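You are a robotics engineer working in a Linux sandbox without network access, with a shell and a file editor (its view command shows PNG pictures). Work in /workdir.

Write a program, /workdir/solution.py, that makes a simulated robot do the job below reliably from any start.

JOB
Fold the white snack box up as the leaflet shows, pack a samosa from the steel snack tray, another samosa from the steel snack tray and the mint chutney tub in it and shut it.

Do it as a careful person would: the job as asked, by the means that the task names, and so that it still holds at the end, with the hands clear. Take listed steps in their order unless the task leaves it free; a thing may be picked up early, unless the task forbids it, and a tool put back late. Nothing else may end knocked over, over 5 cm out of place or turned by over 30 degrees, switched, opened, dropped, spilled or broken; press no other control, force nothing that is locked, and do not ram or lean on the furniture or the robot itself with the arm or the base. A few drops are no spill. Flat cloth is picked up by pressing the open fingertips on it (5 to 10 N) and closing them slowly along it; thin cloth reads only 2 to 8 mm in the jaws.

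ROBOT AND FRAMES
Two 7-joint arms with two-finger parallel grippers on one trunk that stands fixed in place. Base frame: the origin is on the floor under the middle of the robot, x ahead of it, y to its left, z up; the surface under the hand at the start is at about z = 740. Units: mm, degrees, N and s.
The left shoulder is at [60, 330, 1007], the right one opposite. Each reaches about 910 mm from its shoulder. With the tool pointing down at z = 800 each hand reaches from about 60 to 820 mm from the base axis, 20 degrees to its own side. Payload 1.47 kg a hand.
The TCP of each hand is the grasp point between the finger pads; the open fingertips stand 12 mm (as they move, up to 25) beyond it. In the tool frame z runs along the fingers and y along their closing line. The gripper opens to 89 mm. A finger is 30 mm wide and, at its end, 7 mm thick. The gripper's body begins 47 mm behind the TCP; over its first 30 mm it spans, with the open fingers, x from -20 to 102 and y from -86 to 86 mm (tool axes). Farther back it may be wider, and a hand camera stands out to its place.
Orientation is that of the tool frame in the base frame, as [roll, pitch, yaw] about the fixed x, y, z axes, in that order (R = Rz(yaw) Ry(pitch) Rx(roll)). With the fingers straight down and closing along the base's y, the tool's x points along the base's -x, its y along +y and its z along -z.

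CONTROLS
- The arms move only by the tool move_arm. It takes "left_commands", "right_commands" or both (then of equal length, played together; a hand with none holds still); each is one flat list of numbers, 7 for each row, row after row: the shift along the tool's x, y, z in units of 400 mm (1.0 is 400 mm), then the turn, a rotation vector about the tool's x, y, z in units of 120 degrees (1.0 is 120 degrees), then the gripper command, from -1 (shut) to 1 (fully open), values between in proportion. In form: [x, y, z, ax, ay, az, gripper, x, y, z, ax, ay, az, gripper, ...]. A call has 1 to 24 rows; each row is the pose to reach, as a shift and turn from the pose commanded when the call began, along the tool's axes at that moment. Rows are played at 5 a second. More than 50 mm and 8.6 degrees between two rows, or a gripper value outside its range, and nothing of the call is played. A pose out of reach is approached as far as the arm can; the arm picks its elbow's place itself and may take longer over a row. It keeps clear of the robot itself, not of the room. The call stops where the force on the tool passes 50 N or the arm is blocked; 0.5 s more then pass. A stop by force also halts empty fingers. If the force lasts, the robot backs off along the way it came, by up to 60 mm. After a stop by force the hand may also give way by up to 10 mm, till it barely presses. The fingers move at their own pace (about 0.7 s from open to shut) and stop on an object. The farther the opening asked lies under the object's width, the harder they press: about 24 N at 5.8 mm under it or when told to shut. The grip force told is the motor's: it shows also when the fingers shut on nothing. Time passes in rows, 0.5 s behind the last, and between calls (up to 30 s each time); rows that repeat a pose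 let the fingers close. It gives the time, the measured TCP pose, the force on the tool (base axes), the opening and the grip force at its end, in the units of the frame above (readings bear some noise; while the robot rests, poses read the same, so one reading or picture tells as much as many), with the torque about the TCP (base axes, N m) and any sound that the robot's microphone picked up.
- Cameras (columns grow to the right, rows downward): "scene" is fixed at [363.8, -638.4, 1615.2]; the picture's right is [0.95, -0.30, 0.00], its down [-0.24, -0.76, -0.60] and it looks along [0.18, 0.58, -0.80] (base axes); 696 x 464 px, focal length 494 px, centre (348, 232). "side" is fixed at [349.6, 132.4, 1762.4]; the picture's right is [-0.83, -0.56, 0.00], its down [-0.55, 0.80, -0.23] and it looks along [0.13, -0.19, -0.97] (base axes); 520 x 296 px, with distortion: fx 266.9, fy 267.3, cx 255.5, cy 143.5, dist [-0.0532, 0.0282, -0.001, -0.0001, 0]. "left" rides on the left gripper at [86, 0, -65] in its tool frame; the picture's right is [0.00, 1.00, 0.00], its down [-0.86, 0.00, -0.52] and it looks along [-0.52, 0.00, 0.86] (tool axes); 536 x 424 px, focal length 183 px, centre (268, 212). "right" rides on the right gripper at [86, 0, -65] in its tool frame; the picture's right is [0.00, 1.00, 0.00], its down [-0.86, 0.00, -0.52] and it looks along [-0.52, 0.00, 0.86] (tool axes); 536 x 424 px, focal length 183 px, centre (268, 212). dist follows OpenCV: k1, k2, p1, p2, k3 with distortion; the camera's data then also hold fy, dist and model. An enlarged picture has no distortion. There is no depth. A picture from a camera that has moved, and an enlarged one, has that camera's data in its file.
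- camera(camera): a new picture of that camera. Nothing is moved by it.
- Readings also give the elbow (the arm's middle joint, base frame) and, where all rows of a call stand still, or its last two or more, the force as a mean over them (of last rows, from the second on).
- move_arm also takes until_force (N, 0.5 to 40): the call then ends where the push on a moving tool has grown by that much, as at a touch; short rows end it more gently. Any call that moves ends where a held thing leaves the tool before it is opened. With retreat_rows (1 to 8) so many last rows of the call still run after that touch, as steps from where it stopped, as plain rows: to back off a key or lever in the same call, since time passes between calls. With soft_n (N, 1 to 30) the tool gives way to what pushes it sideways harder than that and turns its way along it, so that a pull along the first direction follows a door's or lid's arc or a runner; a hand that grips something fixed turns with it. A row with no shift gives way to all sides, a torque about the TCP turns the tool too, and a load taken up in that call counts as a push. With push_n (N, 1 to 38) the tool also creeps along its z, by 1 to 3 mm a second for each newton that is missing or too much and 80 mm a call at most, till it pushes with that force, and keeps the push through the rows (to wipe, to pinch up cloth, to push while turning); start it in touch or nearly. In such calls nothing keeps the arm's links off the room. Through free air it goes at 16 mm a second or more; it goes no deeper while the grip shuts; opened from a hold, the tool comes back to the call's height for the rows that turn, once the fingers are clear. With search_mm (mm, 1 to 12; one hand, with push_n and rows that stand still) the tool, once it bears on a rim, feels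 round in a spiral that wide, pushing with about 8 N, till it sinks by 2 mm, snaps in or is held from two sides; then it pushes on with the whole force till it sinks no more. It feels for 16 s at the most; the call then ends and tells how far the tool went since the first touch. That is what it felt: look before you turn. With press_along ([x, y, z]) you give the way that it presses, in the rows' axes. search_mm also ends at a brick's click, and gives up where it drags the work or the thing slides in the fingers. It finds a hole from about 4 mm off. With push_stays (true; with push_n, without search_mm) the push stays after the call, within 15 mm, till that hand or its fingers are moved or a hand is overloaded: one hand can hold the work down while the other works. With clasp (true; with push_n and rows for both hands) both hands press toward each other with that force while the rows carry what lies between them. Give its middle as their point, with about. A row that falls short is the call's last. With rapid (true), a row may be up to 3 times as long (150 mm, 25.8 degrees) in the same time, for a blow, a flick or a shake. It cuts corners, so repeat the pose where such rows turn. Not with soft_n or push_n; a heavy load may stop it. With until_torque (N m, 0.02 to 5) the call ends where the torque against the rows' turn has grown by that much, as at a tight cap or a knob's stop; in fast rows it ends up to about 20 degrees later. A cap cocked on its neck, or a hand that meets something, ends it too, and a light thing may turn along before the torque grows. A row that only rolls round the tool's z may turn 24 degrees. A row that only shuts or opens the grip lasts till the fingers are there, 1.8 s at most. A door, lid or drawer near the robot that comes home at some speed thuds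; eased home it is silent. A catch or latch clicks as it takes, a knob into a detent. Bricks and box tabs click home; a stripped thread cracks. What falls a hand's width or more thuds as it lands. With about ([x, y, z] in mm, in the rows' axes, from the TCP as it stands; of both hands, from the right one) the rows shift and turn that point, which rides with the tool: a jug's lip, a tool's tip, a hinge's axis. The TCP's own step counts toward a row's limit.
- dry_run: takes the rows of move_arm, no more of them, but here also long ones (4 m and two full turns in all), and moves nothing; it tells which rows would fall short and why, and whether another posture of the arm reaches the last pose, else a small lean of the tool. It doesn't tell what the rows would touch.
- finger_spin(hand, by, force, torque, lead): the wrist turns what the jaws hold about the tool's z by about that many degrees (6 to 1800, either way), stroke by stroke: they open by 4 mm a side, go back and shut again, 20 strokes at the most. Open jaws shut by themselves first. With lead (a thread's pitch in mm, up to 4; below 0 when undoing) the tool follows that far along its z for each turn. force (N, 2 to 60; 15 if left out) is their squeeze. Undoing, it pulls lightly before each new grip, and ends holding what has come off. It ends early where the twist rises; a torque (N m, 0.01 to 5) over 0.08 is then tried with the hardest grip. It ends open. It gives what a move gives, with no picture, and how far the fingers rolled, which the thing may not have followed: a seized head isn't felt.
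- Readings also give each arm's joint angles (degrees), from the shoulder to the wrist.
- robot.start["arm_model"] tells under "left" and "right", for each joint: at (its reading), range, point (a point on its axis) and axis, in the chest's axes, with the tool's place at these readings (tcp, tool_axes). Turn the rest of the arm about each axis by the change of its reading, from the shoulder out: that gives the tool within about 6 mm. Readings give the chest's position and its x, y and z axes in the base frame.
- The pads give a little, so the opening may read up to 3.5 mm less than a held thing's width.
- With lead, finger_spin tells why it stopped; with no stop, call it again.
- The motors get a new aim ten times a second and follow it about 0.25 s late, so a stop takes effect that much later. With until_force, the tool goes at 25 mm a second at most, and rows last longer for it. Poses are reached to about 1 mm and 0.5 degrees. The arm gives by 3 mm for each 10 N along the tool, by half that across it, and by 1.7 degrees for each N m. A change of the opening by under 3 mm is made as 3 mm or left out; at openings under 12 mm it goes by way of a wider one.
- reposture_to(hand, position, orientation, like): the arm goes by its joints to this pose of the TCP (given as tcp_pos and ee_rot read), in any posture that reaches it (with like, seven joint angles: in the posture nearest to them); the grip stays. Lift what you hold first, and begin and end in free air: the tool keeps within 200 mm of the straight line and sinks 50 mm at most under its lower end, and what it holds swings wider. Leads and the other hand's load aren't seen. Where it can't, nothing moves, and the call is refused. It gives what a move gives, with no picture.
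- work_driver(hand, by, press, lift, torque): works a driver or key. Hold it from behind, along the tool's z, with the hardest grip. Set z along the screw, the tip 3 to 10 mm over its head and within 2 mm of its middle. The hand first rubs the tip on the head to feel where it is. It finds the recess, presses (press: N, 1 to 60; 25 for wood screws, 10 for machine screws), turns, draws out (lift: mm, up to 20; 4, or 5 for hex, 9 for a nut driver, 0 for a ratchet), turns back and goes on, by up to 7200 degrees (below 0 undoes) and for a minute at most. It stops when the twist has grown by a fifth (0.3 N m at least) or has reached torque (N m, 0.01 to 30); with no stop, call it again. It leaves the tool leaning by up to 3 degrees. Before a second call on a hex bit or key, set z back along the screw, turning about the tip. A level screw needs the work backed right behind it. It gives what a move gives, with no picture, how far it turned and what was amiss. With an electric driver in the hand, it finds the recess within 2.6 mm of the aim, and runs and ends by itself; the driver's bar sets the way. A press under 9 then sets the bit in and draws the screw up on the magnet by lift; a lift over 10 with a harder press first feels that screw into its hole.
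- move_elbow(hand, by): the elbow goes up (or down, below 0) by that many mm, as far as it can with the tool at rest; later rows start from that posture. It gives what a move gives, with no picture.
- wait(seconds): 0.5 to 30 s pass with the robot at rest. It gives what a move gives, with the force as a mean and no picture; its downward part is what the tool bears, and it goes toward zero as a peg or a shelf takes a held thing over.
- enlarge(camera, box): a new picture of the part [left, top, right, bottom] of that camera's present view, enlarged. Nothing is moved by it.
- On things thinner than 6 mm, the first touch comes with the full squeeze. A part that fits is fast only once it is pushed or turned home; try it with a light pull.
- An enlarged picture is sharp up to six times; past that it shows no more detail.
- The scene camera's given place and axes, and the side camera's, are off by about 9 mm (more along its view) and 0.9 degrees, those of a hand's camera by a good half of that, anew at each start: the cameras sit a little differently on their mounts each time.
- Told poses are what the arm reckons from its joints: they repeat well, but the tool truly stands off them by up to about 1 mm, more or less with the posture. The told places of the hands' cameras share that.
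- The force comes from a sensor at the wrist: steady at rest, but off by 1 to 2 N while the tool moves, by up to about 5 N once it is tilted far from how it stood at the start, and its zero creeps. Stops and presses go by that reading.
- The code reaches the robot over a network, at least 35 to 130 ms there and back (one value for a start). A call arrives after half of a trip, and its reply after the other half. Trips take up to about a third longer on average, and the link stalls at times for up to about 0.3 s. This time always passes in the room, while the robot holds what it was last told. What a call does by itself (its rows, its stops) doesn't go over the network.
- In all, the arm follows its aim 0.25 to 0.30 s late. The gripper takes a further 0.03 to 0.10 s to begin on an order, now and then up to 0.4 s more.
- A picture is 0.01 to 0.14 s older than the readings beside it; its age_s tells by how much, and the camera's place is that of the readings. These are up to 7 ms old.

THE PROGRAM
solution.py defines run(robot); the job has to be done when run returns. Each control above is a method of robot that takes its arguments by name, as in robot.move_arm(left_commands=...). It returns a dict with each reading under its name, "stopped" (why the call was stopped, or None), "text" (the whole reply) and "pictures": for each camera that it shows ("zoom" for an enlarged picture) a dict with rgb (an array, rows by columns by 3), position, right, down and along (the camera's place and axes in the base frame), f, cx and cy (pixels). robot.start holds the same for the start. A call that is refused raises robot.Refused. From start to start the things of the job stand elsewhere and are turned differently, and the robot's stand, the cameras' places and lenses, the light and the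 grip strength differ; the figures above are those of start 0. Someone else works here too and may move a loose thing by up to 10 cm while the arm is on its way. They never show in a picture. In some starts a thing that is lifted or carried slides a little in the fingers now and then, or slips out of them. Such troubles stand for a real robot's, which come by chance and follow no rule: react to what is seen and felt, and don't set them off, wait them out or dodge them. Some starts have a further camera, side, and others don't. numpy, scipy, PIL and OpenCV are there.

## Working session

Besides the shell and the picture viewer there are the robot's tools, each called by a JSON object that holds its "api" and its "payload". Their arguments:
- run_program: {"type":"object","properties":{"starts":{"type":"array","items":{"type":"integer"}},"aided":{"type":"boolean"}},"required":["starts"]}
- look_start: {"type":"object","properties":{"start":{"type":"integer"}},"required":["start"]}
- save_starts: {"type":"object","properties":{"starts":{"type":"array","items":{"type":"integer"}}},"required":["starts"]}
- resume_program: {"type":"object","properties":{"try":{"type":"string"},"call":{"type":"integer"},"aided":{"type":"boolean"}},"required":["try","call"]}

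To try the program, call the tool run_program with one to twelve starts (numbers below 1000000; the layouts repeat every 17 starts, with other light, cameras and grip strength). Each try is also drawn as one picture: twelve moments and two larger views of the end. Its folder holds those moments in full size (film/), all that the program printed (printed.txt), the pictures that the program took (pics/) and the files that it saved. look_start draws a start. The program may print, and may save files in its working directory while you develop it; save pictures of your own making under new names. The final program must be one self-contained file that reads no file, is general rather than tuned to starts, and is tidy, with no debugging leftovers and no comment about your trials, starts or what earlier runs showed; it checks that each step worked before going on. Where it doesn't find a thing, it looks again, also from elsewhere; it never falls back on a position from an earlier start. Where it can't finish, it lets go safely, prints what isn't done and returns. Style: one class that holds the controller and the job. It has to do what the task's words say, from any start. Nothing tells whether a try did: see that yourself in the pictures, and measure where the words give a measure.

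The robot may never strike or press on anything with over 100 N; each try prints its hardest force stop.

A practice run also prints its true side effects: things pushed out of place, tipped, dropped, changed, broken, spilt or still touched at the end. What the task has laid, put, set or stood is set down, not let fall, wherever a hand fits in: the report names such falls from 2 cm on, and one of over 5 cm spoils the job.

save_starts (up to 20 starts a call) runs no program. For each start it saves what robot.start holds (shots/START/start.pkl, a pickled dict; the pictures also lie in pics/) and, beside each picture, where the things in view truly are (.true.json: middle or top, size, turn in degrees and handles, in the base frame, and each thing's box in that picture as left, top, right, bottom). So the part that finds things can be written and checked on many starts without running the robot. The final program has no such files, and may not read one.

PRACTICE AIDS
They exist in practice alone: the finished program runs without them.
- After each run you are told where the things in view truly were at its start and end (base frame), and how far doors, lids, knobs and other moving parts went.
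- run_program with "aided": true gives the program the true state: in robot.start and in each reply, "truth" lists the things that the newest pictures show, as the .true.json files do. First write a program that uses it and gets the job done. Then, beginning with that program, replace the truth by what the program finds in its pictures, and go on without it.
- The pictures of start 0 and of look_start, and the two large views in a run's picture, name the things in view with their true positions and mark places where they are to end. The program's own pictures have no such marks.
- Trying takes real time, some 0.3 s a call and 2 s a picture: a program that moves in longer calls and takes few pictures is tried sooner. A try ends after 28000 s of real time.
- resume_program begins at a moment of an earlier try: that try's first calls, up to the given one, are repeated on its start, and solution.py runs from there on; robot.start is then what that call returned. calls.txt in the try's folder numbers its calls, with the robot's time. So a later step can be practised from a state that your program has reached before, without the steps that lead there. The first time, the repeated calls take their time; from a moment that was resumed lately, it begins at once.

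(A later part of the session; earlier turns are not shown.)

{"api": "run_program", "payload": {"starts": [225,232,237,247,250,252,262,263,270,280,284,287], "aided": true}}

```text
start 225: the program ran to its end; ended at 815 s after 384 calls; force stops 0; side effects: none; picture: runs/110_start225/film.png
truly, at the start (base frame, mm): white snack box middle [408.0, -214.0, 741.0], turned -175.0 degrees; samosa middle [552.0, 200.0, 754.0], turned 127.0 degrees; white snack box inside top [408.0, -216.0, 742.0], turned -175.0 degrees; samosa middle [632.0, 175.0, 754.0], turned 77.0 degrees; mint chutney tub middle [472.0, 237.0, 756.0], turned 69.0 degrees; snack box leaflet middle [717.0, -186.0, 873.0], turned -102.0 degrees; white snack box left back ear middle [541.0, -309.0, 741.0], turned to 0.0 degrees (shut 90.0, open 0.0); white snack box left side middle [532.0, -203.0, 741.0], turned to 0.0 degrees (shut 90.0, open 0.0); white snack box left lid wing middle [542.0, -418.0, 741.0], turned to 0.0 degrees (shut 90.0, open 0.0); white snack box back wall middle [418.0, -322.0, 741.0], turned to -0.0 degrees (shut 90.0, open 0.0); white snack box left front ear middle [521.0, -97.0, 741.0], turned to -0.0 degrees (shut 90.0, open 0.0); white snack box lid middle [428.0, -425.0, 741.0], turned to 0.0 degrees (shut 90.0, open 0.0); white snack box front wall middle [398.0, -107.0, 741.0], turned to -0.0 degrees (shut 90.0, open 0.0); white snack box wall top middle [395.0, -77.0, 741.0], turned to 0.0 degrees (shut 90.0, open 0.0); white snack box inner wall middle [392.0, -47.0, 741.0], turned to 0.0 degrees (shut 90.0, open 0.0); white snack box lid flap middle [438.0, -525.0, 741.0], turned to -0.0 degrees (shut 90.0, open 0.0)
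truly, at the end (base frame, mm): white snack box middle [397.0, -172.0, 741.0], turned -177.0 degrees; samosa middle [345.0, -199.0, 752.0], turned 122.0 degrees; white snack box inside top [397.0, -173.0, 742.0], turned -177.0 degrees; samosa middle [444.0, -185.0, 752.0], turned 2.0 degrees; mint chutney tub middle [395.0, -148.0, 754.0], turned 87.0 degrees; white snack box wall top middle [393.0, -94.0, 797.0], turned to 88.1 degrees (shut 90.0, open 0.0); white snack box lid flap middle [394.0, -101.0, 773.0], turned to 87.8 degrees (shut 90.0, open 0.0); white snack box front wall middle [393.0, -92.0, 769.0], turned to 89.5 degrees (shut 90.0, open 0.0); white snack box inner wall middle [394.0, -97.0, 770.0], turned to 91.1 degrees (shut 90.0, open 0.0); white snack box left front ear middle [460.0, -91.0, 769.0], turned to 89.6 degrees (shut 90.0, open 0.0); white snack box right front ear middle [327.0, -97.0, 769.0], turned to 89.6 degrees (shut 90.0, open 0.0); white snack box lid middle [397.0, -177.0, 797.0], turned to 92.1 degrees (shut 90.0, open 0.0); white snack box left lid wing middle [487.0, -169.0, 775.0], turned to 97.4 degrees (shut 90.0, open 0.0); white snack box right lid wing middle [307.0, -177.0, 775.0], turned to 95.1 degrees (shut 90.0, open 0.0); white snack box left side middle [493.0, -167.0, 769.0], turned to 89.8 degrees (shut 90.0, open 0.0); white snack box right side middle [301.0, -176.0, 769.0], turned to 90.4 degrees (shut 90.0, open 0.0)
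truly, parts that move: white snack box left back ear turns from 90 (shut) to 0 (open) degrees: 0 at the start, -43.1 to 153.7 on the way, 89.5 at the end; white snack box left side turns from 90 (shut) to 0 (open) degrees: 0 at the start, 0 to 153.7 on the way, 89.8 at the end; white snack box left lid wing turns from 90 (shut) to 0 (open) degrees: 0 at the start, 0 to 163.5 on the way, 97.4 at the end; white snack box back wall turns from 90 (shut) to 0 (open) degrees: -0 at the start, -0.1 to 90.5 on the way, 87.9 at the end; white snack box left front ear turns from 90 (shut) to 0 (open) degrees: -0 at the start, -43.2 to 154.1 on the way, 89.6 at the end; white snack box lid turns from 90 (shut) to 0 (open) degrees: 0 at the start, -1.7 to 92.1 on the way, 92.1 at the end; white snack box front wall turns from 90 (shut) to 0 (open) degrees: -0 at the start, -0.1 to 90.6 on the way, 89.5 at the end; white snack box wall top turns from 90 (shut) to 0 (open) degrees: 0 at the start, 0 to 91.6 on the way, 88.1 at the end
The box is folded, packed and shut.
END 815.0 || front:90 top:88 inn:91 back:88 lid:92 flap:88 NS:90 NW:95 NBE:90 NFE:90 FS:90 FW:97 FBE:90 FFE:90 @397,-172,183

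start 232: the program ran to its end; ended at 875 s after 410 calls; force stops 0; side effects: none; picture: runs/110_start232/film.png
truly, at the start (base frame, mm): white snack box middle [422.0, -239.0, 741.0], turned -151.0 degrees; samosa middle [312.0, 59.0, 754.0], turned -81.0 degrees; white snack box inside top [423.0, -240.0, 742.0], turned -151.0 degrees; samosa middle [396.0, 64.0, 754.0], turned -31.0 degrees; mint chutney tub middle [484.0, 59.0, 756.0], turned -89.0 degrees; white snack box back wall middle [474.0, -333.0, 741.0], turned to -0.0 degrees (shut 90.0, open 0.0); white snack box left side middle [531.0, -179.0, 741.0], turned to 0.0 degrees (shut 90.0, open 0.0); steel snack tray middle [394.0, 59.0, 746.0], turned -89.0 degrees; white snack box left back ear middle [582.0, -273.0, 741.0], turned to 0.0 degrees (shut 90.0, open 0.0); white snack box front wall middle [370.0, -144.0, 741.0], turned to -0.0 degrees (shut 90.0, open 0.0); white snack box right side middle [313.0, -298.0, 741.0], turned to -0.0 degrees (shut 90.0, open 0.0); white snack box right back ear middle [365.0, -392.0, 741.0], turned to 0.0 degrees (shut 90.0, open 0.0); white snack box wall top middle [356.0, -118.0, 741.0], turned to -0.0 degrees (shut 90.0, open 0.0); white snack box left front ear middle [479.0, -86.0, 741.0], turned to -0.0 degrees (shut 90.0, open 0.0); white snack box lid middle [524.0, -424.0, 741.0], turned to 0.0 degrees (shut 90.0, open 0.0); white snack box right front ear middle [262.0, -205.0, 741.0], turned to -0.0 degrees (shut 90.0, open 0.0)
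truly, at the end (base frame, mm): white snack box middle [433.0, -167.0, 741.0], turned 178.0 degrees; samosa middle [384.0, -178.0, 752.0], turned -2.0 degrees; white snack box inside top [433.0, -168.0, 742.0], turned 178.0 degrees; samosa middle [476.0, -182.0, 752.0], turned -2.0 degrees; mint chutney tub middle [432.0, -143.0, 754.0], turned -62.0 degrees; white snack box wall top middle [436.0, -89.0, 797.0], turned to 86.4 degrees (shut 90.0, open 0.0); white snack box lid flap middle [436.0, -96.0, 773.0], turned to 87.7 degrees (shut 90.0, open 0.0); white snack box front wall middle [436.0, -87.0, 769.0], turned to 89.5 degrees (shut 90.0, open 0.0); white snack box inner wall middle [436.0, -92.0, 770.0], turned to 92.8 degrees (shut 90.0, open 0.0); white snack box left front ear middle [503.0, -92.0, 769.0], turned to 89.6 degrees (shut 90.0, open 0.0); white snack box right front ear middle [370.0, -87.0, 769.0], turned to 89.6 degrees (shut 90.0, open 0.0); white snack box lid middle [433.0, -172.0, 797.0], turned to 92.2 degrees (shut 90.0, open 0.0); steel snack tray middle [394.0, 59.0, 746.0], turned -89.0 degrees; white snack box left lid wing middle [523.0, -172.0, 775.0], turned to 97.3 degrees (shut 90.0, open 0.0); white snack box right lid wing middle [343.0, -165.0, 775.0], turned to 95.8 degrees (shut 90.0, open 0.0); white snack box left side middle [529.0, -170.0, 769.0], turned to 90.4 degrees (shut 90.0, open 0.0)
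truly, parts that move: white snack box back wall turns from 90 (shut) to 0 (open) degrees: -0 at the start, -0.1 to 90.4 on the way, 87.9 at the end; white snack box left side turns from 90 (shut) to 0 (open) degrees: 0 at the start, 0 to 154.8 on the way, 90.4 at the end; white snack box left back ear turns from 90 (shut) to 0 (open) degrees: 0 at the start, -47.7 to 154.3 on the way, 89.5 at the end; white snack box front wall turns from 90 (shut) to 0 (open) degrees: -0 at the start, -0.1 to 90.6 on the way, 89.5 at the end; white snack box right side turns from 90 (shut) to 0 (open) degrees: -0 at the start, -0 to 155.9 on the way, 90.3 at the end; white snack box right back ear turns from 90 (shut) to 0 (open) degrees: 0 at the start, -52.3 to 154.1 on the way, 88.6 at the end; white snack box wall top turns from 90 (shut) to 0 (open) degrees: -0 at the start, -0 to 91.2 on the way, 86.4 at the end; white snack box left front ear turns from 90 (shut) to 0 (open) degrees: -0 at the start, -47.8 to 153.1 on the way, 89.6 at the end
The box is folded, packed and shut.
END 875.2 || front:90 top:86 inn:93 back:88 lid:92 flap:88 NS:90 NW:96 NBE:89 NFE:90 FS:90 FW:97 FBE:90 FFE:90 @433,-167,178

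start 237: the program ran to its end; ended at 860 s after 396 calls; force stops 0; side effects: none; picture: runs/110_start237/film.png
truly, at the start (base frame, mm): white snack box middle [473.0, -171.0, 741.0], turned 171.0 degrees; samosa middle [618.0, 133.0, 754.0], turned 166.0 degrees; white snack box inside top [473.0, -173.0, 742.0], turned 171.0 degrees; samosa middle [696.0, 164.0, 754.0], turned 116.0 degrees; mint chutney tub middle [532.0, 111.0, 756.0], turned 108.0 degrees; white snack box left back ear middle [579.0, -295.0, 741.0], turned to 0.0 degrees (shut 90.0, open 0.0); white snack box left lid wing middle [554.0, -402.0, 741.0], turned to 0.0 degrees (shut 90.0, open 0.0); snack box leaflet middle [793.0, -234.0, 873.0], turned -86.0 degrees; white snack box back wall middle [457.0, -278.0, 741.0], turned to -0.0 degrees (shut 90.0, open 0.0); white snack box left side middle [596.0, -190.0, 741.0], turned to 0.0 degrees (shut 90.0, open 0.0); white snack box lid middle [441.0, -381.0, 741.0], turned to 0.0 degrees (shut 90.0, open 0.0); roti cloth middle [506.0, 481.0, 753.0], its own corners [[430.0, 486.0, 741.0], [506.0, 528.0, 741.0], [632.0, 532.0, 741.0], [519.0, 430.0, 741.0]], 30% lying open; white snack box lid flap middle [426.0, -480.0, 741.0], turned to -0.0 degrees (shut 90.0, open 0.0); white snack box left front ear middle [611.0, -85.0, 741.0], turned to -0.0 degrees (shut 90.0, open 0.0); white snack box right back ear middle [335.0, -258.0, 741.0], turned to 0.0 degrees (shut 90.0, open 0.0); white snack box right lid wing middle [328.0, -367.0, 741.0], turned to 0.0 degrees (shut 90.0, open 0.0)
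truly, at the end (base frame, mm): white snack box middle [436.0, -165.0, 741.0], turned 178.0 degrees; samosa middle [395.0, -187.0, 752.0], turned -122.0 degrees; white snack box inside top [436.0, -166.0, 742.0], turned 178.0 degrees; samosa middle [481.0, -180.0, 752.0], turned -2.0 degrees; mint chutney tub middle [437.0, -140.0, 754.0], turned 121.0 degrees; white snack box wall top middle [439.0, -87.0, 797.0], turned to 87.4 degrees (shut 90.0, open 0.0); white snack box lid flap middle [439.0, -94.0, 773.0], turned to 87.7 degrees (shut 90.0, open 0.0); white snack box front wall middle [439.0, -85.0, 769.0], turned to 89.5 degrees (shut 90.0, open 0.0); white snack box inner wall middle [439.0, -90.0, 770.0], turned to 91.9 degrees (shut 90.0, open 0.0); white snack box right front ear middle [372.0, -85.0, 769.0], turned to 89.6 degrees (shut 90.0, open 0.0); white snack box left front ear middle [506.0, -90.0, 769.0], turned to 89.6 degrees (shut 90.0, open 0.0); white snack box lid middle [436.0, -170.0, 797.0], turned to 92.2 degrees (shut 90.0, open 0.0); white snack box right lid wing middle [346.0, -163.0, 775.0], turned to 95.8 degrees (shut 90.0, open 0.0); white snack box left lid wing middle [527.0, -170.0, 775.0], turned to 95.6 degrees (shut 90.0, open 0.0); white snack box right side middle [340.0, -161.0, 769.0], turned to 89.7 degrees (shut 90.0, open 0.0); white snack box left side middle [532.0, -168.0, 769.0], turned to 90.4 degrees (shut 90.0, open 0.0)
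truly, parts that move: white snack box left back ear turns from 90 (shut) to 0 (open) degrees: 0 at the start, -39.2 to 153.1 on the way, 89.5 at the end; white snack box left lid wing turns from 90 (shut) to 0 (open) degrees: 0 at the start, 0 to 163 on the way, 95.6 at the end; white snack box back wall turns from 90 (shut) to 0 (open) degrees: -0 at the start, -0.1 to 90.4 on the way, 87.9 at the end; white snack box left side turns from 90 (shut) to 0 (open) degrees: 0 at the start, 0 to 152.8 on the way, 90.4 at the end; white snack box lid turns from 90 (shut) to 0 (open) degrees: 0 at the start, -1.7 to 92.2 on the way, 92.2 at the end; white snack box lid flap turns from 90 (shut) to 0 (open) degrees: -0 at the start, -0 to 147.1 on the way, 87.7 at the end; white snack box left front ear turns from 90 (shut) to 0 (open) degrees: -0 at the start, -39.3 to 152.7 on the way, 89.6 at the end; white snack box right back ear turns from 90 (shut) to 0 (open) degrees: 0 at the start, -52 to 154.2 on the way, 89.5 at the end
The box is folded, packed and shut.
END 860.3 || front:90 top:87 inn:92 back:88 lid:92 flap:88 NS:90 NW:96 NBE:90 NFE:90 FS:90 FW:96 FBE:90 FFE:90 @436,-165,178

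start 247: the program ran to its end; ended at 920 s after 425 calls; force stops 0; side effects: none; picture: runs/110_start247/film.png
truly, at the start (base frame, mm): white snack box middle [550.0, -69.0, 741.0], turned 152.0 degrees; samosa middle [470.0, 167.0, 756.0], turned -78.0 degrees; white snack box inside top [549.0, -70.0, 742.0], turned 152.0 degrees; samosa middle [553.0, 178.0, 756.0], turned -28.0 degrees; mint chutney tub middle [642.0, 178.0, 757.0], turned -86.0 degrees; white snack box right back ear middle [391.0, -105.0, 741.0], turned to 0.0 degrees (shut 90.0, open 0.0); white snack box back wall middle [499.0, -164.0, 741.0], turned to -0.0 degrees (shut 90.0, open 0.0); steel snack tray middle [552.0, 172.0, 747.0], turned -86.0 degrees; white snack box right front ear middle [491.0, 83.0, 741.0], turned to 0.0 degrees (shut 90.0, open 0.0); white snack box right lid wing middle [348.0, -205.0, 741.0], turned to 0.0 degrees (shut 90.0, open 0.0); white snack box lid middle [450.0, -256.0, 741.0], turned to 0.0 degrees (shut 90.0, open 0.0); white snack box right side middle [440.0, -11.0, 741.0], turned to 0.1 degrees (shut 90.0, open 0.0); white snack box left back ear middle [609.0, -221.0, 741.0], turned to -0.0 degrees (shut 90.0, open 0.0); white snack box left lid wing middle [550.0, -313.0, 741.0], turned to -0.0 degrees (shut 90.0, open 0.0); white snack box lid flap middle [403.0, -344.0, 741.0], turned to -0.0 degrees (shut 90.0, open 0.0); white snack box inner wall middle [629.0, 79.0, 741.0], turned to 0.0 degrees (shut 90.0, open 0.0)
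truly, at the end (base frame, mm): white snack box middle [484.0, -116.0, 741.0], turned -167.0 degrees; samosa middle [442.0, -138.0, 752.0], turned 13.0 degrees; white snack box inside top [484.0, -118.0, 742.0], turned -167.0 degrees; samosa middle [530.0, -119.0, 752.0], turned 14.0 degrees; mint chutney tub middle [478.0, -92.0, 754.0], turned -58.0 degrees; white snack box wall top middle [466.0, -41.0, 797.0], turned to 86.1 degrees (shut 90.0, open 0.0); white snack box front wall middle [466.0, -39.0, 769.0], turned to 89.5 degrees (shut 90.0, open 0.0); white snack box inner wall middle [467.0, -44.0, 770.0], turned to 93.1 degrees (shut 90.0, open 0.0); white snack box lid flap middle [468.0, -47.0, 770.0], turned to 86.9 degrees (shut 90.0, open 0.0); white snack box right front ear middle [401.0, -57.0, 769.0], turned to 89.6 degrees (shut 90.0, open 0.0); white snack box left front ear middle [531.0, -26.0, 768.0], turned to 89.6 degrees (shut 90.0, open 0.0); white snack box lid middle [485.0, -122.0, 796.0], turned to 93.1 degrees (shut 90.0, open 0.0); white snack box right lid wing middle [397.0, -139.0, 774.0], turned to 96.0 degrees (shut 90.0, open 0.0); white snack box left lid wing middle [573.0, -98.0, 774.0], turned to 95.0 degrees (shut 90.0, open 0.0); white snack box right side middle [390.0, -139.0, 769.0], turned to 89.6 degrees (shut 90.0, open 0.0); white snack box left side middle [577.0, -94.0, 769.0], turned to 90.6 degrees (shut 90.0, open 0.0)
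truly, parts that move: white snack box right back ear turns from 90 (shut) to 0 (open) degrees: 0 at the start, -55 to 155.1 on the way, 89.5 at the end; white snack box back wall turns from 90 (shut) to 0 (open) degrees: -0 at the start, -0 to 90.4 on the way, 87.9 at the end; white snack box right front ear turns from 90 (shut) to 0 (open) degrees: 0 at the start, -55 to 154.6 on the way, 89.6 at the end; white snack box right lid wing turns from 90 (shut) to 0 (open) degrees: 0 at the start, 0 to 163.7 on the way, 96 at the end; white snack box lid turns from 90 (shut) to 0 (open) degrees: 0 at the start, -1.6 to 93.9 on the way, 93.1 at the end; white snack box right side turns from 90 (shut) to 0 (open) degrees: 0.1 at the start, -0 to 156.5 on the way, 89.6 at the end; white snack box left back ear turns from 90 (shut) to 0 (open) degrees: -0 at the start, -42.3 to 153.8 on the way, 89.6 at the end; white snack box left lid wing turns from 90 (shut) to 0 (open) degrees: -0 at the start, -0 to 162.3 on the way, 95 at the end
The box is folded, packed and shut.
END 920.2 || front:90 top:86 inn:93 back:88 lid:93 flap:87 NS:90 NW:96 NBE:90 NFE:90 FS:91 FW:95 FBE:90 FFE:90 @484,-116,193

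start 250: the program ran to its end; ended at 859 s after 410 calls; force stops 0; side effects: none; picture: runs/110_start250/film.png
truly, at the start (base frame, mm): white snack box middle [492.0, -145.0, 741.0], turned 151.0 degrees; samosa middle [585.0, 330.0, 754.0], turned -171.0 degrees; white snack box inside top [492.0, -146.0, 742.0], turned 151.0 degrees; samosa middle [592.0, 247.0, 754.0], turned -121.0 degrees; mint chutney tub middle [588.0, 158.0, 756.0], turned -179.0 degrees; white snack box right side middle [384.0, -85.0, 741.0], turned to 0.0 degrees (shut 90.0, open 0.0); white snack box back wall middle [440.0, -239.0, 741.0], turned to -0.0 degrees (shut 90.0, open 0.0); white snack box front wall middle [545.0, -51.0, 741.0], turned to -0.0 degrees (shut 90.0, open 0.0); white snack box right back ear middle [333.0, -179.0, 741.0], turned to 0.0 degrees (shut 90.0, open 0.0); white snack box right front ear middle [436.0, 8.0, 741.0], turned to -0.0 degrees (shut 90.0, open 0.0); white snack box wall top middle [559.0, -24.0, 741.0], turned to -0.0 degrees (shut 90.0, open 0.0); white snack box left side middle [601.0, -205.0, 741.0], turned to -0.0 degrees (shut 90.0, open 0.0); white snack box inner wall middle [574.0, 2.0, 741.0], turned to -0.0 degrees (shut 90.0, open 0.0); white snack box left back ear middle [549.0, -298.0, 741.0], turned to 0.0 degrees (shut 90.0, open 0.0); white snack box left front ear middle [652.0, -112.0, 741.0], turned to -0.0 degrees (shut 90.0, open 0.0); white snack box lid middle [390.0, -330.0, 741.0], turned to -0.0 degrees (shut 90.0, open 0.0)
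truly, at the end (base frame, mm): white snack box middle [468.0, -131.0, 741.0], turned 179.0 degrees; samosa middle [426.0, -156.0, 752.0], turned -121.0 degrees; white snack box inside top [468.0, -132.0, 742.0], turned 179.0 degrees; samosa middle [518.0, -158.0, 752.0], turned -121.0 degrees; mint chutney tub middle [465.0, -108.0, 754.0], turned -119.0 degrees; white snack box wall top middle [469.0, -54.0, 797.0], turned to 88.8 degrees (shut 90.0, open 0.0); white snack box front wall middle [469.0, -51.0, 769.0], turned to 89.5 degrees (shut 90.0, open 0.0); white snack box inner wall middle [469.0, -57.0, 770.0], turned to 90.4 degrees (shut 90.0, open 0.0); white snack box lid flap middle [469.0, -60.0, 770.0], turned to 86.6 degrees (shut 90.0, open 0.0); white snack box left front ear middle [536.0, -55.0, 769.0], turned to 89.6 degrees (shut 90.0, open 0.0); white snack box right front ear middle [403.0, -53.0, 768.0], turned to 89.6 degrees (shut 90.0, open 0.0); white snack box lid middle [468.0, -137.0, 795.0], turned to 93.3 degrees (shut 90.0, open 0.0); white snack box left lid wing middle [558.0, -135.0, 773.0], turned to 95.5 degrees (shut 90.0, open 0.0); white snack box right lid wing middle [377.0, -132.0, 773.0], turned to 95.6 degrees (shut 90.0, open 0.0); white snack box left side middle [564.0, -133.0, 769.0], turned to 89.7 degrees (shut 90.0, open 0.0); white snack box right side middle [372.0, -130.0, 769.0], turned to 90.8 degrees (shut 90.0, open 0.0)
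truly, parts that move: white snack box right side turns from 90 (shut) to 0 (open) degrees: 0 at the start, 0 to 154 on the way, 90.8 at the end; white snack box back wall turns from 90 (shut) to 0 (open) degrees: -0 at the start, -0 to 90.4 on the way, 87.9 at the end; white snack box front wall turns from 90 (shut) to 0 (open) degrees: -0 at the start, -0.1 to 90.6 on the way, 89.5 at the end; white snack box right back ear turns from 90 (shut) to 0 (open) degrees: 0 at the start, -45.1 to 154.1 on the way, 89.6 at the end; white snack box right front ear turns from 90 (shut) to 0 (open) degrees: -0 at the start, -45.2 to 153.8 on the way, 89.6 at the end; white snack box wall top turns from 90 (shut) to 0 (open) degrees: -0 at the start, -0 to 92.1 on the way, 88.8 at the end; white snack box left side turns from 90 (shut) to 0 (open) degrees: -0 at the start, -0 to 154.1 on the way, 89.7 at the end; white snack box inner wall turns from 90 (shut) to 0 (open) degrees: -0 at the start, -0 to 138.1 on the way, 90.4 at the end
The box is folded, packed and shut.
END 858.8 || front:90 top:89 inn:90 back:88 lid:93 flap:87 NS:91 NW:96 NBE:90 NFE:90 FS:90 FW:96 FBE:90 FFE:90 @468,-131,179

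start 252: the program ran to its end; ended at 820 s after 391 calls; force stops 0; side effects: none; picture: runs/110_start252/film.png
truly, at the start (base frame, mm): white snack box middle [480.0, -107.0, 741.0], turned 143.0 degrees; samosa middle [617.0, 245.0, 754.0], turned -50.0 degrees; white snack box inside top [479.0, -108.0, 742.0], turned 143.0 degrees; samosa middle [535.0, 267.0, 754.0], turned -100.0 degrees; mint chutney tub middle [699.0, 213.0, 756.0], turned -108.0 degrees; white snack box back wall middle [415.0, -192.0, 741.0], turned to -0.0 degrees (shut 90.0, open 0.0); white snack box right back ear middle [317.0, -117.0, 741.0], turned to 0.0 degrees (shut 90.0, open 0.0); white snack box left back ear middle [514.0, -266.0, 741.0], turned to 0.0 degrees (shut 90.0, open 0.0); white snack box lid middle [352.0, -275.0, 741.0], turned to -0.0 degrees (shut 90.0, open 0.0); white snack box right side middle [381.0, -32.0, 741.0], turned to 0.0 degrees (shut 90.0, open 0.0); white snack box left side middle [579.0, -182.0, 741.0], turned to -0.0 degrees (shut 90.0, open 0.0); white snack box right lid wing middle [258.0, -209.0, 741.0], turned to 0.0 degrees (shut 90.0, open 0.0); white snack box left lid wing middle [441.0, -348.0, 741.0], turned to 0.0 degrees (shut 90.0, open 0.0); white snack box front wall middle [545.0, -21.0, 741.0], turned to -0.0 degrees (shut 90.0, open 0.0); white snack box wall top middle [564.0, 3.0, 741.0], turned to -0.0 degrees (shut 90.0, open 0.0); white snack box right front ear middle [446.0, 53.0, 741.0], turned to -0.0 degrees (shut 90.0, open 0.0)
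truly, at the end (base frame, mm): white snack box middle [475.0, -102.0, 741.0], turned -179.0 degrees; samosa middle [430.0, -116.0, 752.0], turned 1.0 degrees; white snack box inside top [475.0, -103.0, 742.0], turned -179.0 degrees; samosa middle [526.0, -126.0, 752.0], turned -120.0 degrees; mint chutney tub middle [474.0, -77.0, 754.0], turned -95.0 degrees; white snack box wall top middle [474.0, -24.0, 797.0], turned to 85.4 degrees (shut 90.0, open 0.0); white snack box front wall middle [474.0, -22.0, 769.0], turned to 89.5 degrees (shut 90.0, open 0.0); white snack box inner wall middle [475.0, -27.0, 770.0], turned to 93.8 degrees (shut 90.0, open 0.0); white snack box lid flap middle [475.0, -31.0, 771.0], turned to 87.0 degrees (shut 90.0, open 0.0); white snack box left front ear middle [541.0, -24.0, 769.0], turned to 89.6 degrees (shut 90.0, open 0.0); white snack box right front ear middle [408.0, -25.0, 768.0], turned to 89.6 degrees (shut 90.0, open 0.0); white snack box lid middle [475.0, -108.0, 796.0], turned to 92.9 degrees (shut 90.0, open 0.0); white snack box left lid wing middle [566.0, -103.0, 774.0], turned to 95.5 degrees (shut 90.0, open 0.0); white snack box right side middle [380.0, -103.0, 769.0], turned to 90.6 degrees (shut 90.0, open 0.0); white snack box left side middle [571.0, -101.0, 769.0], turned to 89.8 degrees (shut 90.0, open 0.0); white snack box back wall middle [476.0, -183.0, 769.0], turned to 87.9 degrees (shut 90.0, open 0.0)
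truly, parts that move: white snack box back wall turns from 90 (shut) to 0 (open) degrees: -0 at the start, -0 to 90.4 on the way, 87.9 at the end; white snack box right back ear turns from 90 (shut) to 0 (open) degrees: 0 at the start, -50.8 to 153.4 on the way, 89.6 at the end; white snack box left back ear turns from 90 (shut) to 0 (open) degrees: 0 at the start, -49.2 to 153.9 on the way, 89.5 at the end; white snack box lid turns from 90 (shut) to 0 (open) degrees: -0 at the start, -1.6 to 92.9 on the way, 92.9 at the end; white snack box right side turns from 90 (shut) to 0 (open) degrees: 0 at the start, 0 to 155.4 on the way, 90.6 at the end; white snack box left side turns from 90 (shut) to 0 (open) degrees: -0 at the start, -0 to 155.3 on the way, 89.8 at the end; white snack box right lid wing turns from 90 (shut) to 0 (open) degrees: 0 at the start, 0 to 164.4 on the way, 96.2 at the end; white snack box left lid wing turns from 90 (shut) to 0 (open) degrees: 0 at the start, 0 to 163.6 on the way, 95.5 at the end
The box is folded, packed and shut.
END 819.5 || front:90 top:85 inn:94 back:88 lid:93 flap:87 NS:91 NW:96 NBE:90 NFE:90 FS:90 FW:96 FBE:90 FFE:90 @475,-102,181

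start 262: the program ran to its end; ended at 796 s after 375 calls; force stops 0; side effects: none; picture: runs/110_start262/film.png
truly, at the start (base frame, mm): white snack box middle [461.0, -237.0, 741.0], turned 173.0 degrees; samosa middle [590.0, 116.0, 754.0], turned -46.0 degrees; white snack box inside top [461.0, -238.0, 742.0], turned 173.0 degrees; samosa middle [507.0, 131.0, 754.0], turned -96.0 degrees; mint chutney tub middle [674.0, 90.0, 756.0], turned -104.0 degrees; white snack box right side middle [338.0, -221.0, 741.0], turned to -0.0 degrees (shut 90.0, open 0.0); white snack box front wall middle [475.0, -130.0, 741.0], turned to -0.0 degrees (shut 90.0, open 0.0); white snack box right front ear middle [352.0, -115.0, 741.0], turned to -0.0 degrees (shut 90.0, open 0.0); white snack box wall top middle [479.0, -100.0, 741.0], turned to -0.0 degrees (shut 90.0, open 0.0); white snack box back wall middle [447.0, -343.0, 741.0], turned to -0.0 degrees (shut 90.0, open 0.0); white snack box right back ear middle [324.0, -326.0, 741.0], turned to 0.0 degrees (shut 90.0, open 0.0); white snack box inner wall middle [483.0, -70.0, 741.0], turned to -0.0 degrees (shut 90.0, open 0.0); white snack box left side middle [584.0, -253.0, 741.0], turned to 0.0 degrees (shut 90.0, open 0.0); white snack box left front ear middle [598.0, -147.0, 741.0], turned to -0.0 degrees (shut 90.0, open 0.0); steel snack tray middle [587.0, 111.0, 746.0], turned -104.0 degrees; white snack box left back ear middle [570.0, -358.0, 741.0], turned to 0.0 degrees (shut 90.0, open 0.0)
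truly, at the end (base frame, mm): white snack box middle [400.0, -175.0, 741.0], turned -179.0 degrees; samosa middle [351.0, -190.0, 752.0], turned 1.0 degrees; white snack box inside top [400.0, -176.0, 742.0], turned -179.0 degrees; samosa middle [445.0, -188.0, 752.0], turned 1.0 degrees; mint chutney tub middle [398.0, -152.0, 754.0], turned -88.0 degrees; white snack box wall top middle [398.0, -97.0, 797.0], turned to 87.8 degrees (shut 90.0, open 0.0); white snack box lid flap middle [399.0, -104.0, 773.0], turned to 87.9 degrees (shut 90.0, open 0.0); white snack box front wall middle [398.0, -95.0, 769.0], turned to 89.5 degrees (shut 90.0, open 0.0); white snack box inner wall middle [398.0, -100.0, 770.0], turned to 91.5 degrees (shut 90.0, open 0.0); white snack box left front ear middle [465.0, -96.0, 768.0], turned to 89.6 degrees (shut 90.0, open 0.0); white snack box lid middle [400.0, -181.0, 797.0], turned to 92.0 degrees (shut 90.0, open 0.0); white snack box right lid wing middle [310.0, -179.0, 775.0], turned to 96.3 degrees (shut 90.0, open 0.0); white snack box left lid wing middle [491.0, -174.0, 775.0], turned to 95.5 degrees (shut 90.0, open 0.0); white snack box right side middle [304.0, -177.0, 769.0], turned to 89.7 degrees (shut 90.0, open 0.0); white snack box left side middle [496.0, -173.0, 769.0], turned to 90.8 degrees (shut 90.0, open 0.0); white snack box back wall middle [402.0, -256.0, 769.0], turned to 87.9 degrees (shut 90.0, open 0.0)
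truly, parts that move: white snack box right side turns from 90 (shut) to 0 (open) degrees: -0 at the start, -0 to 155.7 on the way, 89.7 at the end; white snack box front wall turns from 90 (shut) to 0 (open) degrees: -0 at the start, -0.2 to 90.6 on the way, 89.5 at the end; white snack box right front ear turns from 90 (shut) to 0 (open) degrees: -0 at the start, -51.8 to 155.4 on the way, 89.6 at the end; white snack box wall top turns from 90 (shut) to 0 (open) degrees: -0 at the start, -0.5 to 91.4 on the way, 87.8 at the end; white snack box back wall turns from 90 (shut) to 0 (open) degrees: -0 at the start, -0 to 90.4 on the way, 87.9 at the end; white snack box right back ear turns from 90 (shut) to 0 (open) degrees: 0 at the start, -51.7 to 156.6 on the way, 89.5 at the end; white snack box inner wall turns from 90 (shut) to 0 (open) degrees: -0 at the start, -0 to 140.9 on the way, 91.5 at the end; white snack box left side turns from 90 (shut) to 0 (open) degrees: 0 at the start, 0 to 153.3 on the way, 90.8 at the end
The box is folded, packed and shut.
END 795.6 || front:90 top:88 inn:92 back:88 lid:92 flap:88 NS:90 NW:96 NBE:90 NFE:90 FS:91 FW:96 FBE:90 FFE:90 @400,-175,181

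start 263: the program ran to its end; ended at 785 s after 380 calls; force stops 0; side effects: none; picture: runs/110_start263/film.png
truly, at the start (base frame, mm): white snack box middle [407.0, -139.0, 741.0], turned 172.0 degrees; samosa middle [629.0, 284.0, 754.0], turned -180.0 degrees; white snack box inside top [407.0, -140.0, 742.0], turned 172.0 degrees; samosa middle [623.0, 200.0, 754.0], turned -130.0 degrees; mint chutney tub middle [605.0, 114.0, 756.0], turned 172.0 degrees; white snack box left side middle [530.0, -155.0, 741.0], turned to 0.0 degrees (shut 90.0, open 0.0); white snack box back wall middle [393.0, -245.0, 741.0], turned to -0.0 degrees (shut 90.0, open 0.0); white snack box front wall middle [422.0, -32.0, 741.0], turned to -0.0 degrees (shut 90.0, open 0.0); white snack box left back ear middle [516.0, -261.0, 741.0], turned to 0.0 degrees (shut 90.0, open 0.0); white snack box left front ear middle [544.0, -50.0, 741.0], turned to -0.0 degrees (shut 90.0, open 0.0); white snack box wall top middle [426.0, -2.0, 741.0], turned to -0.0 degrees (shut 90.0, open 0.0); white snack box right side middle [284.0, -122.0, 741.0], turned to 0.0 degrees (shut 90.0, open 0.0); white snack box inner wall middle [430.0, 28.0, 741.0], turned to -0.0 degrees (shut 90.0, open 0.0); white snack box right back ear middle [270.0, -228.0, 741.0], turned to 0.0 degrees (shut 90.0, open 0.0); white snack box right front ear middle [299.0, -16.0, 741.0], turned to -0.0 degrees (shut 90.0, open 0.0); steel snack tray middle [617.0, 203.0, 746.0], turned 172.0 degrees
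truly, at the end (base frame, mm): white snack box middle [422.0, -149.0, 741.0], turned 180.0 degrees; white snack box inside top [422.0, -150.0, 742.0], turned 180.0 degrees; samosa middle [473.0, -174.0, 752.0], turned -121.0 degrees; mint chutney tub middle [419.0, -127.0, 754.0], turned -128.0 degrees; white snack box wall top middle [422.0, -71.0, 797.0], turned to 87.5 degrees (shut 90.0, open 0.0); white snack box front wall middle [422.0, -69.0, 769.0], turned to 89.5 degrees (shut 90.0, open 0.0); white snack box lid flap middle [422.0, -78.0, 772.0], turned to 87.4 degrees (shut 90.0, open 0.0); white snack box inner wall middle [422.0, -74.0, 770.0], turned to 91.8 degrees (shut 90.0, open 0.0); white snack box left front ear middle [489.0, -72.0, 769.0], turned to 89.6 degrees (shut 90.0, open 0.0); white snack box right front ear middle [355.0, -71.0, 769.0], turned to 89.6 degrees (shut 90.0, open 0.0); white snack box lid middle [422.0, -154.0, 796.0], turned to 92.5 degrees (shut 90.0, open 0.0); white snack box left lid wing middle [512.0, -151.0, 775.0], turned to 95.9 degrees (shut 90.0, open 0.0); white snack box right lid wing middle [331.0, -151.0, 774.0], turned to 94.4 degrees (shut 90.0, open 0.0); white snack box left side middle [518.0, -149.0, 769.0], turned to 89.6 degrees (shut 90.0, open 0.0); white snack box right side middle [326.0, -149.0, 769.0], turned to 89.6 degrees (shut 90.0, open 0.0); white snack box back wall middle [422.0, -229.0, 769.0], turned to 87.9 degrees (shut 90.0, open 0.0)
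truly, parts that move: white snack box left side turns from 90 (shut) to 0 (open) degrees: 0 at the start, 0 to 153 on the way, 89.6 at the end; white snack box back wall turns from 90 (shut) to 0 (open) degrees: -0 at the start, -0.1 to 90.4 on the way, 87.9 at the end; white snack box front wall turns from 90 (shut) to 0 (open) degrees: -0 at the start, -0.2 to 90.6 on the way, 89.5 at the end; white snack box left back ear turns from 90 (shut) to 0 (open) degrees: 0 at the start, -39.9 to 153.3 on the way, 89.5 at the end; white snack box left front ear turns from 90 (shut) to 0 (open) degrees: -0 at the start, -40 to 154 on the way, 89.6 at the end; white snack box wall top turns from 90 (shut) to 0 (open) degrees: -0 at the start, -0 to 91.1 on the way, 87.5 at the end; white snack box right side turns from 90 (shut) to 0 (open) degrees: 0 at the start, 0 to 152.7 on the way, 89.6 at the end; white snack box inner wall turns from 90 (shut) to 0 (open) degrees: -0 at the start, -0 to 135.5 on the way, 91.8 at the end
The box is folded, packed and shut.
END 785.2 || front:90 top:88 inn:92 back:88 lid:92 flap:87 NS:90 NW:94 NBE:90 NFE:90 FS:90 FW:96 FBE:90 FFE:90 @422,-149,180

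start 270: the program ran to its end; ended at 791 s after 370 calls; force stops 0; side effects: none; picture: runs/110_start270/film.png
truly, at the start (base frame, mm): white snack box middle [555.0, -158.0, 741.0], turned 159.0 degrees; samosa middle [765.0, 139.0, 754.0], turned 52.0 degrees; white snack box inside top [554.0, -159.0, 742.0], turned 159.0 degrees; samosa middle [703.0, 196.0, 754.0], turned 102.0 degrees; mint chutney tub middle [647.0, 264.0, 756.0], turned 44.0 degrees; white snack box right side middle [439.0, -114.0, 741.0], turned to 0.0 degrees (shut 90.0, open 0.0); white snack box right front ear middle [477.0, -15.0, 741.0], turned to -0.0 degrees (shut 90.0, open 0.0); white snack box right back ear middle [401.0, -214.0, 741.0], turned to 0.0 degrees (shut 90.0, open 0.0); white snack box front wall middle [593.0, -57.0, 741.0], turned to -0.0 degrees (shut 90.0, open 0.0); white snack box wall top middle [604.0, -29.0, 741.0], turned to -0.0 degrees (shut 90.0, open 0.0); white snack box back wall middle [517.0, -259.0, 741.0], turned to -0.0 degrees (shut 90.0, open 0.0); white snack box inner wall middle [614.0, -1.0, 741.0], turned to -0.0 degrees (shut 90.0, open 0.0); white snack box right lid wing middle [371.0, -319.0, 741.0], turned to 0.0 degrees (shut 90.0, open 0.0); white snack box left side middle [671.0, -202.0, 741.0], turned to 0.0 degrees (shut 90.0, open 0.0); white snack box lid middle [480.0, -356.0, 741.0], turned to 0.0 degrees (shut 90.0, open 0.0); white snack box left front ear middle [708.0, -102.0, 741.0], turned to -0.0 degrees (shut 90.0, open 0.0)
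truly, at the end (base frame, mm): white snack box middle [515.0, -77.0, 741.0], turned -172.0 degrees; samosa middle [465.0, -108.0, 752.0], turned 125.0 degrees; samosa middle [561.0, -85.0, 752.0], turned 7.0 degrees; mint chutney tub middle [512.0, -52.0, 754.0], turned 66.0 degrees; white snack box wall top middle [504.0, 0.0, 797.0], turned to 87.2 degrees (shut 90.0, open 0.0); white snack box lid flap middle [505.0, -6.0, 774.0], turned to 88.2 degrees (shut 90.0, open 0.0); white snack box front wall middle [503.0, 3.0, 769.0], turned to 89.5 degrees (shut 90.0, open 0.0); white snack box inner wall middle [504.0, -3.0, 770.0], turned to 92.0 degrees (shut 90.0, open 0.0); white snack box left front ear middle [570.0, 9.0, 769.0], turned to 89.6 degrees (shut 90.0, open 0.0); white snack box lid middle [515.0, -82.0, 798.0], turned to 91.7 degrees (shut 90.0, open 0.0); white snack box right lid wing middle [425.0, -91.0, 776.0], turned to 95.6 degrees (shut 90.0, open 0.0); white snack box left lid wing middle [605.0, -65.0, 776.0], turned to 94.9 degrees (shut 90.0, open 0.0); white snack box right side middle [420.0, -90.0, 769.0], turned to 90.4 degrees (shut 90.0, open 0.0); white snack box left side middle [610.0, -63.0, 769.0], turned to 89.8 degrees (shut 90.0, open 0.0); white snack box back wall middle [526.0, -156.0, 769.0], turned to 87.8 degrees (shut 90.0, open 0.0); white snack box right back ear middle [460.0, -162.0, 769.0], turned to 89.5 degrees (shut 90.0, open 0.0)
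truly, parts that move: white snack box right side turns from 90 (shut) to 0 (open) degrees: 0 at the start, 0 to 155 on the way, 90.4 at the end; white snack box right front ear turns from 90 (shut) to 0 (open) degrees: -0 at the start, -48.9 to 153.1 on the way, 89.6 at the end; white snack box right back ear turns from 90 (shut) to 0 (open) degrees: 0 at the start, -48.8 to 154 on the way, 89.5 at the end; white snack box front wall turns from 90 (shut) to 0 (open) degrees: -0 at the start, -0.2 to 90.6 on the way, 89.5 at the end; white snack box wall top turns from 90 (shut) to 0 (open) degrees: -0 at the start, -0.6 to 91 on the way, 87.2 at the end; white snack box back wall turns from 90 (shut) to 0 (open) degrees: -0 at the start, -0 to 90.4 on the way, 87.8 at the end; white snack box inner wall turns from 90 (shut) to 0 (open) degrees: -0 at the start, -0 to 139.9 on the way, 92 at the end; white snack box right lid wing turns from 90 (shut) to 0 (open) degrees: 0 at the start, 0 to 163.3 on the way, 95.6 at the end
The box is folded, packed and shut.
END 790.6 || front:90 top:87 inn:92 back:88 lid:92 flap:88 NS:90 NW:96 NBE:90 NFE:90 FS:90 FW:95 FBE:90 FFE:90 @515,-77,188

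start 280: the program ran to its end; ended at 790 s after 365 calls; force stops 0; side effects: none; picture: runs/110_start280/film.png
truly, at the start (base frame, mm): white snack box middle [407.0, -139.0, 741.0], turned 172.0 degrees; samosa middle [629.0, 284.0, 754.0], turned -180.0 degrees; white snack box inside top [407.0, -140.0, 742.0], turned 172.0 degrees; samosa middle [623.0, 200.0, 754.0], turned -130.0 degrees; mint chutney tub middle [605.0, 114.0, 756.0], turned 172.0 degrees; white snack box back wall middle [393.0, -245.0, 741.0], turned to -0.0 degrees (shut 90.0, open 0.0); white snack box left side middle [530.0, -155.0, 741.0], turned to 0.0 degrees (shut 90.0, open 0.0); white snack box left back ear middle [516.0, -261.0, 741.0], turned to 0.0 degrees (shut 90.0, open 0.0); white snack box front wall middle [422.0, -32.0, 741.0], turned to -0.0 degrees (shut 90.0, open 0.0); white snack box right side middle [284.0, -122.0, 741.0], turned to 0.0 degrees (shut 90.0, open 0.0); white snack box left front ear middle [544.0, -50.0, 741.0], turned to -0.0 degrees (shut 90.0, open 0.0); white snack box wall top middle [426.0, -2.0, 741.0], turned to -0.0 degrees (shut 90.0, open 0.0); white snack box right back ear middle [270.0, -228.0, 741.0], turned to 0.0 degrees (shut 90.0, open 0.0); white snack box inner wall middle [430.0, 28.0, 741.0], turned to -0.0 degrees (shut 90.0, open 0.0); white snack box lid middle [379.0, -348.0, 741.0], turned to 0.0 degrees (shut 90.0, open 0.0); white snack box right front ear middle [299.0, -16.0, 741.0], turned to -0.0 degrees (shut 90.0, open 0.0)
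truly, at the end (base frame, mm): white snack box middle [407.0, -141.0, 741.0], turned -175.0 degrees; samosa middle [354.0, -172.0, 752.0], turned 125.0 degrees; white snack box inside top [407.0, -142.0, 742.0], turned -175.0 degrees; samosa middle [459.0, -162.0, 752.0], turned -115.0 degrees; mint chutney tub middle [403.0, -118.0, 754.0], turned -123.0 degrees; white snack box wall top middle [400.0, -63.0, 797.0], turned to 87.9 degrees (shut 90.0, open 0.0); white snack box lid flap middle [400.0, -70.0, 773.0], turned to 87.8 degrees (shut 90.0, open 0.0); white snack box front wall middle [400.0, -61.0, 769.0], turned to 89.5 degrees (shut 90.0, open 0.0); white snack box inner wall middle [400.0, -66.0, 770.0], turned to 91.4 degrees (shut 90.0, open 0.0); white snack box right front ear middle [333.0, -70.0, 769.0], turned to 89.6 degrees (shut 90.0, open 0.0); white snack box left front ear middle [466.0, -58.0, 769.0], turned to 89.6 degrees (shut 90.0, open 0.0); white snack box lid middle [407.0, -146.0, 797.0], turned to 92.1 degrees (shut 90.0, open 0.0); white snack box right lid wing middle [317.0, -150.0, 775.0], turned to 96.4 degrees (shut 90.0, open 0.0); white snack box left lid wing middle [496.0, -134.0, 775.0], turned to 98.1 degrees (shut 90.0, open 0.0); white snack box right side middle [311.0, -149.0, 769.0], turned to 89.8 degrees (shut 90.0, open 0.0); white snack box left side middle [503.0, -132.0, 769.0], turned to 89.8 degrees (shut 90.0, open 0.0)
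truly, parts that move: white snack box back wall turns from 90 (shut) to 0 (open) degrees: -0 at the start, -0 to 90.4 on the way, 87.9 at the end; white snack box left side turns from 90 (shut) to 0 (open) degrees: 0 at the start, 0 to 154.3 on the way, 89.8 at the end; white snack box left back ear turns from 90 (shut) to 0 (open) degrees: 0 at the start, -45.4 to 154.1 on the way, 89.5 at the end; white snack box front wall turns from 90 (shut) to 0 (open) degrees: -0 at the start, -0.2 to 90.6 on the way, 89.5 at the end; white snack box right side turns from 90 (shut) to 0 (open) degrees: 0 at the start, 0 to 155.9 on the way, 89.8 at the end; white snack box left front ear turns from 90 (shut) to 0 (open) degrees: -0 at the start, -45.4 to 153.3 on the way, 89.6 at the end; white snack box wall top turns from 90 (shut) to 0 (open) degrees: -0 at the start, -0 to 91.4 on the way, 87.9 at the end; white snack box right back ear turns from 90 (shut) to 0 (open) degrees: 0 at the start, -52.4 to 154.1 on the way, 89.5 at the end
The box is folded, packed and shut.
END 790.0 || front:90 top:88 inn:91 back:88 lid:92 flap:88 NS:90 NW:96 NBE:90 NFE:90 FS:90 FW:98 FBE:90 FFE:90 @407,-141,185

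start 284: the program ran to its end; ended at 779 s after 369 calls; force stops 0; side effects: none; picture: runs/110_start284/film.png
truly, at the start (base frame, mm): white snack box middle [492.0, -145.0, 741.0], turned 151.0 degrees; samosa middle [585.0, 330.0, 754.0], turned -171.0 degrees; white snack box inside top [492.0, -146.0, 742.0], turned 151.0 degrees; samosa middle [592.0, 247.0, 754.0], turned -121.0 degrees; mint chutney tub middle [588.0, 158.0, 756.0], turned -179.0 degrees; white snack box right side middle [384.0, -85.0, 741.0], turned to 0.0 degrees (shut 90.0, open 0.0); white snack box back wall middle [440.0, -239.0, 741.0], turned to -0.0 degrees (shut 90.0, open 0.0); white snack box front wall middle [545.0, -51.0, 741.0], turned to -0.0 degrees (shut 90.0, open 0.0); white snack box right back ear middle [333.0, -179.0, 741.0], turned to 0.0 degrees (shut 90.0, open 0.0); white snack box right front ear middle [436.0, 8.0, 741.0], turned to -0.0 degrees (shut 90.0, open 0.0); white snack box wall top middle [559.0, -24.0, 741.0], turned to -0.0 degrees (shut 90.0, open 0.0); white snack box left side middle [601.0, -205.0, 741.0], turned to -0.0 degrees (shut 90.0, open 0.0); white snack box inner wall middle [574.0, 2.0, 741.0], turned to -0.0 degrees (shut 90.0, open 0.0); white snack box left back ear middle [549.0, -298.0, 741.0], turned to 0.0 degrees (shut 90.0, open 0.0); white snack box left front ear middle [652.0, -112.0, 741.0], turned to -0.0 degrees (shut 90.0, open 0.0); white snack box lid middle [390.0, -330.0, 741.0], turned to -0.0 degrees (shut 90.0, open 0.0)
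truly, at the end (base frame, mm): white snack box middle [475.0, -121.0, 741.0], turned 177.0 degrees; samosa middle [432.0, -144.0, 752.0], turned -122.0 degrees; white snack box inside top [475.0, -123.0, 742.0], turned 177.0 degrees; samosa middle [524.0, -149.0, 752.0], turned -123.0 degrees; mint chutney tub middle [477.0, -97.0, 754.0], turned -121.0 degrees; white snack box wall top middle [478.0, -44.0, 797.0], turned to 87.3 degrees (shut 90.0, open 0.0); white snack box front wall middle [478.0, -42.0, 769.0], turned to 89.5 degrees (shut 90.0, open 0.0); white snack box inner wall middle [478.0, -47.0, 770.0], turned to 92.0 degrees (shut 90.0, open 0.0); white snack box lid flap middle [478.0, -50.0, 770.0], turned to 86.9 degrees (shut 90.0, open 0.0); white snack box left front ear middle [545.0, -47.0, 769.0], turned to 89.6 degrees (shut 90.0, open 0.0); white snack box right front ear middle [412.0, -41.0, 769.0], turned to 89.6 degrees (shut 90.0, open 0.0); white snack box lid middle [475.0, -127.0, 796.0], turned to 93.0 degrees (shut 90.0, open 0.0); white snack box right lid wing middle [385.0, -119.0, 774.0], turned to 96.4 degrees (shut 90.0, open 0.0); white snack box left lid wing middle [565.0, -127.0, 774.0], turned to 94.8 degrees (shut 90.0, open 0.0); white snack box left side middle [571.0, -126.0, 769.0], turned to 90.1 degrees (shut 90.0, open 0.0); white snack box right side middle [379.0, -117.0, 769.0], turned to 90.1 degrees (shut 90.0, open 0.0)
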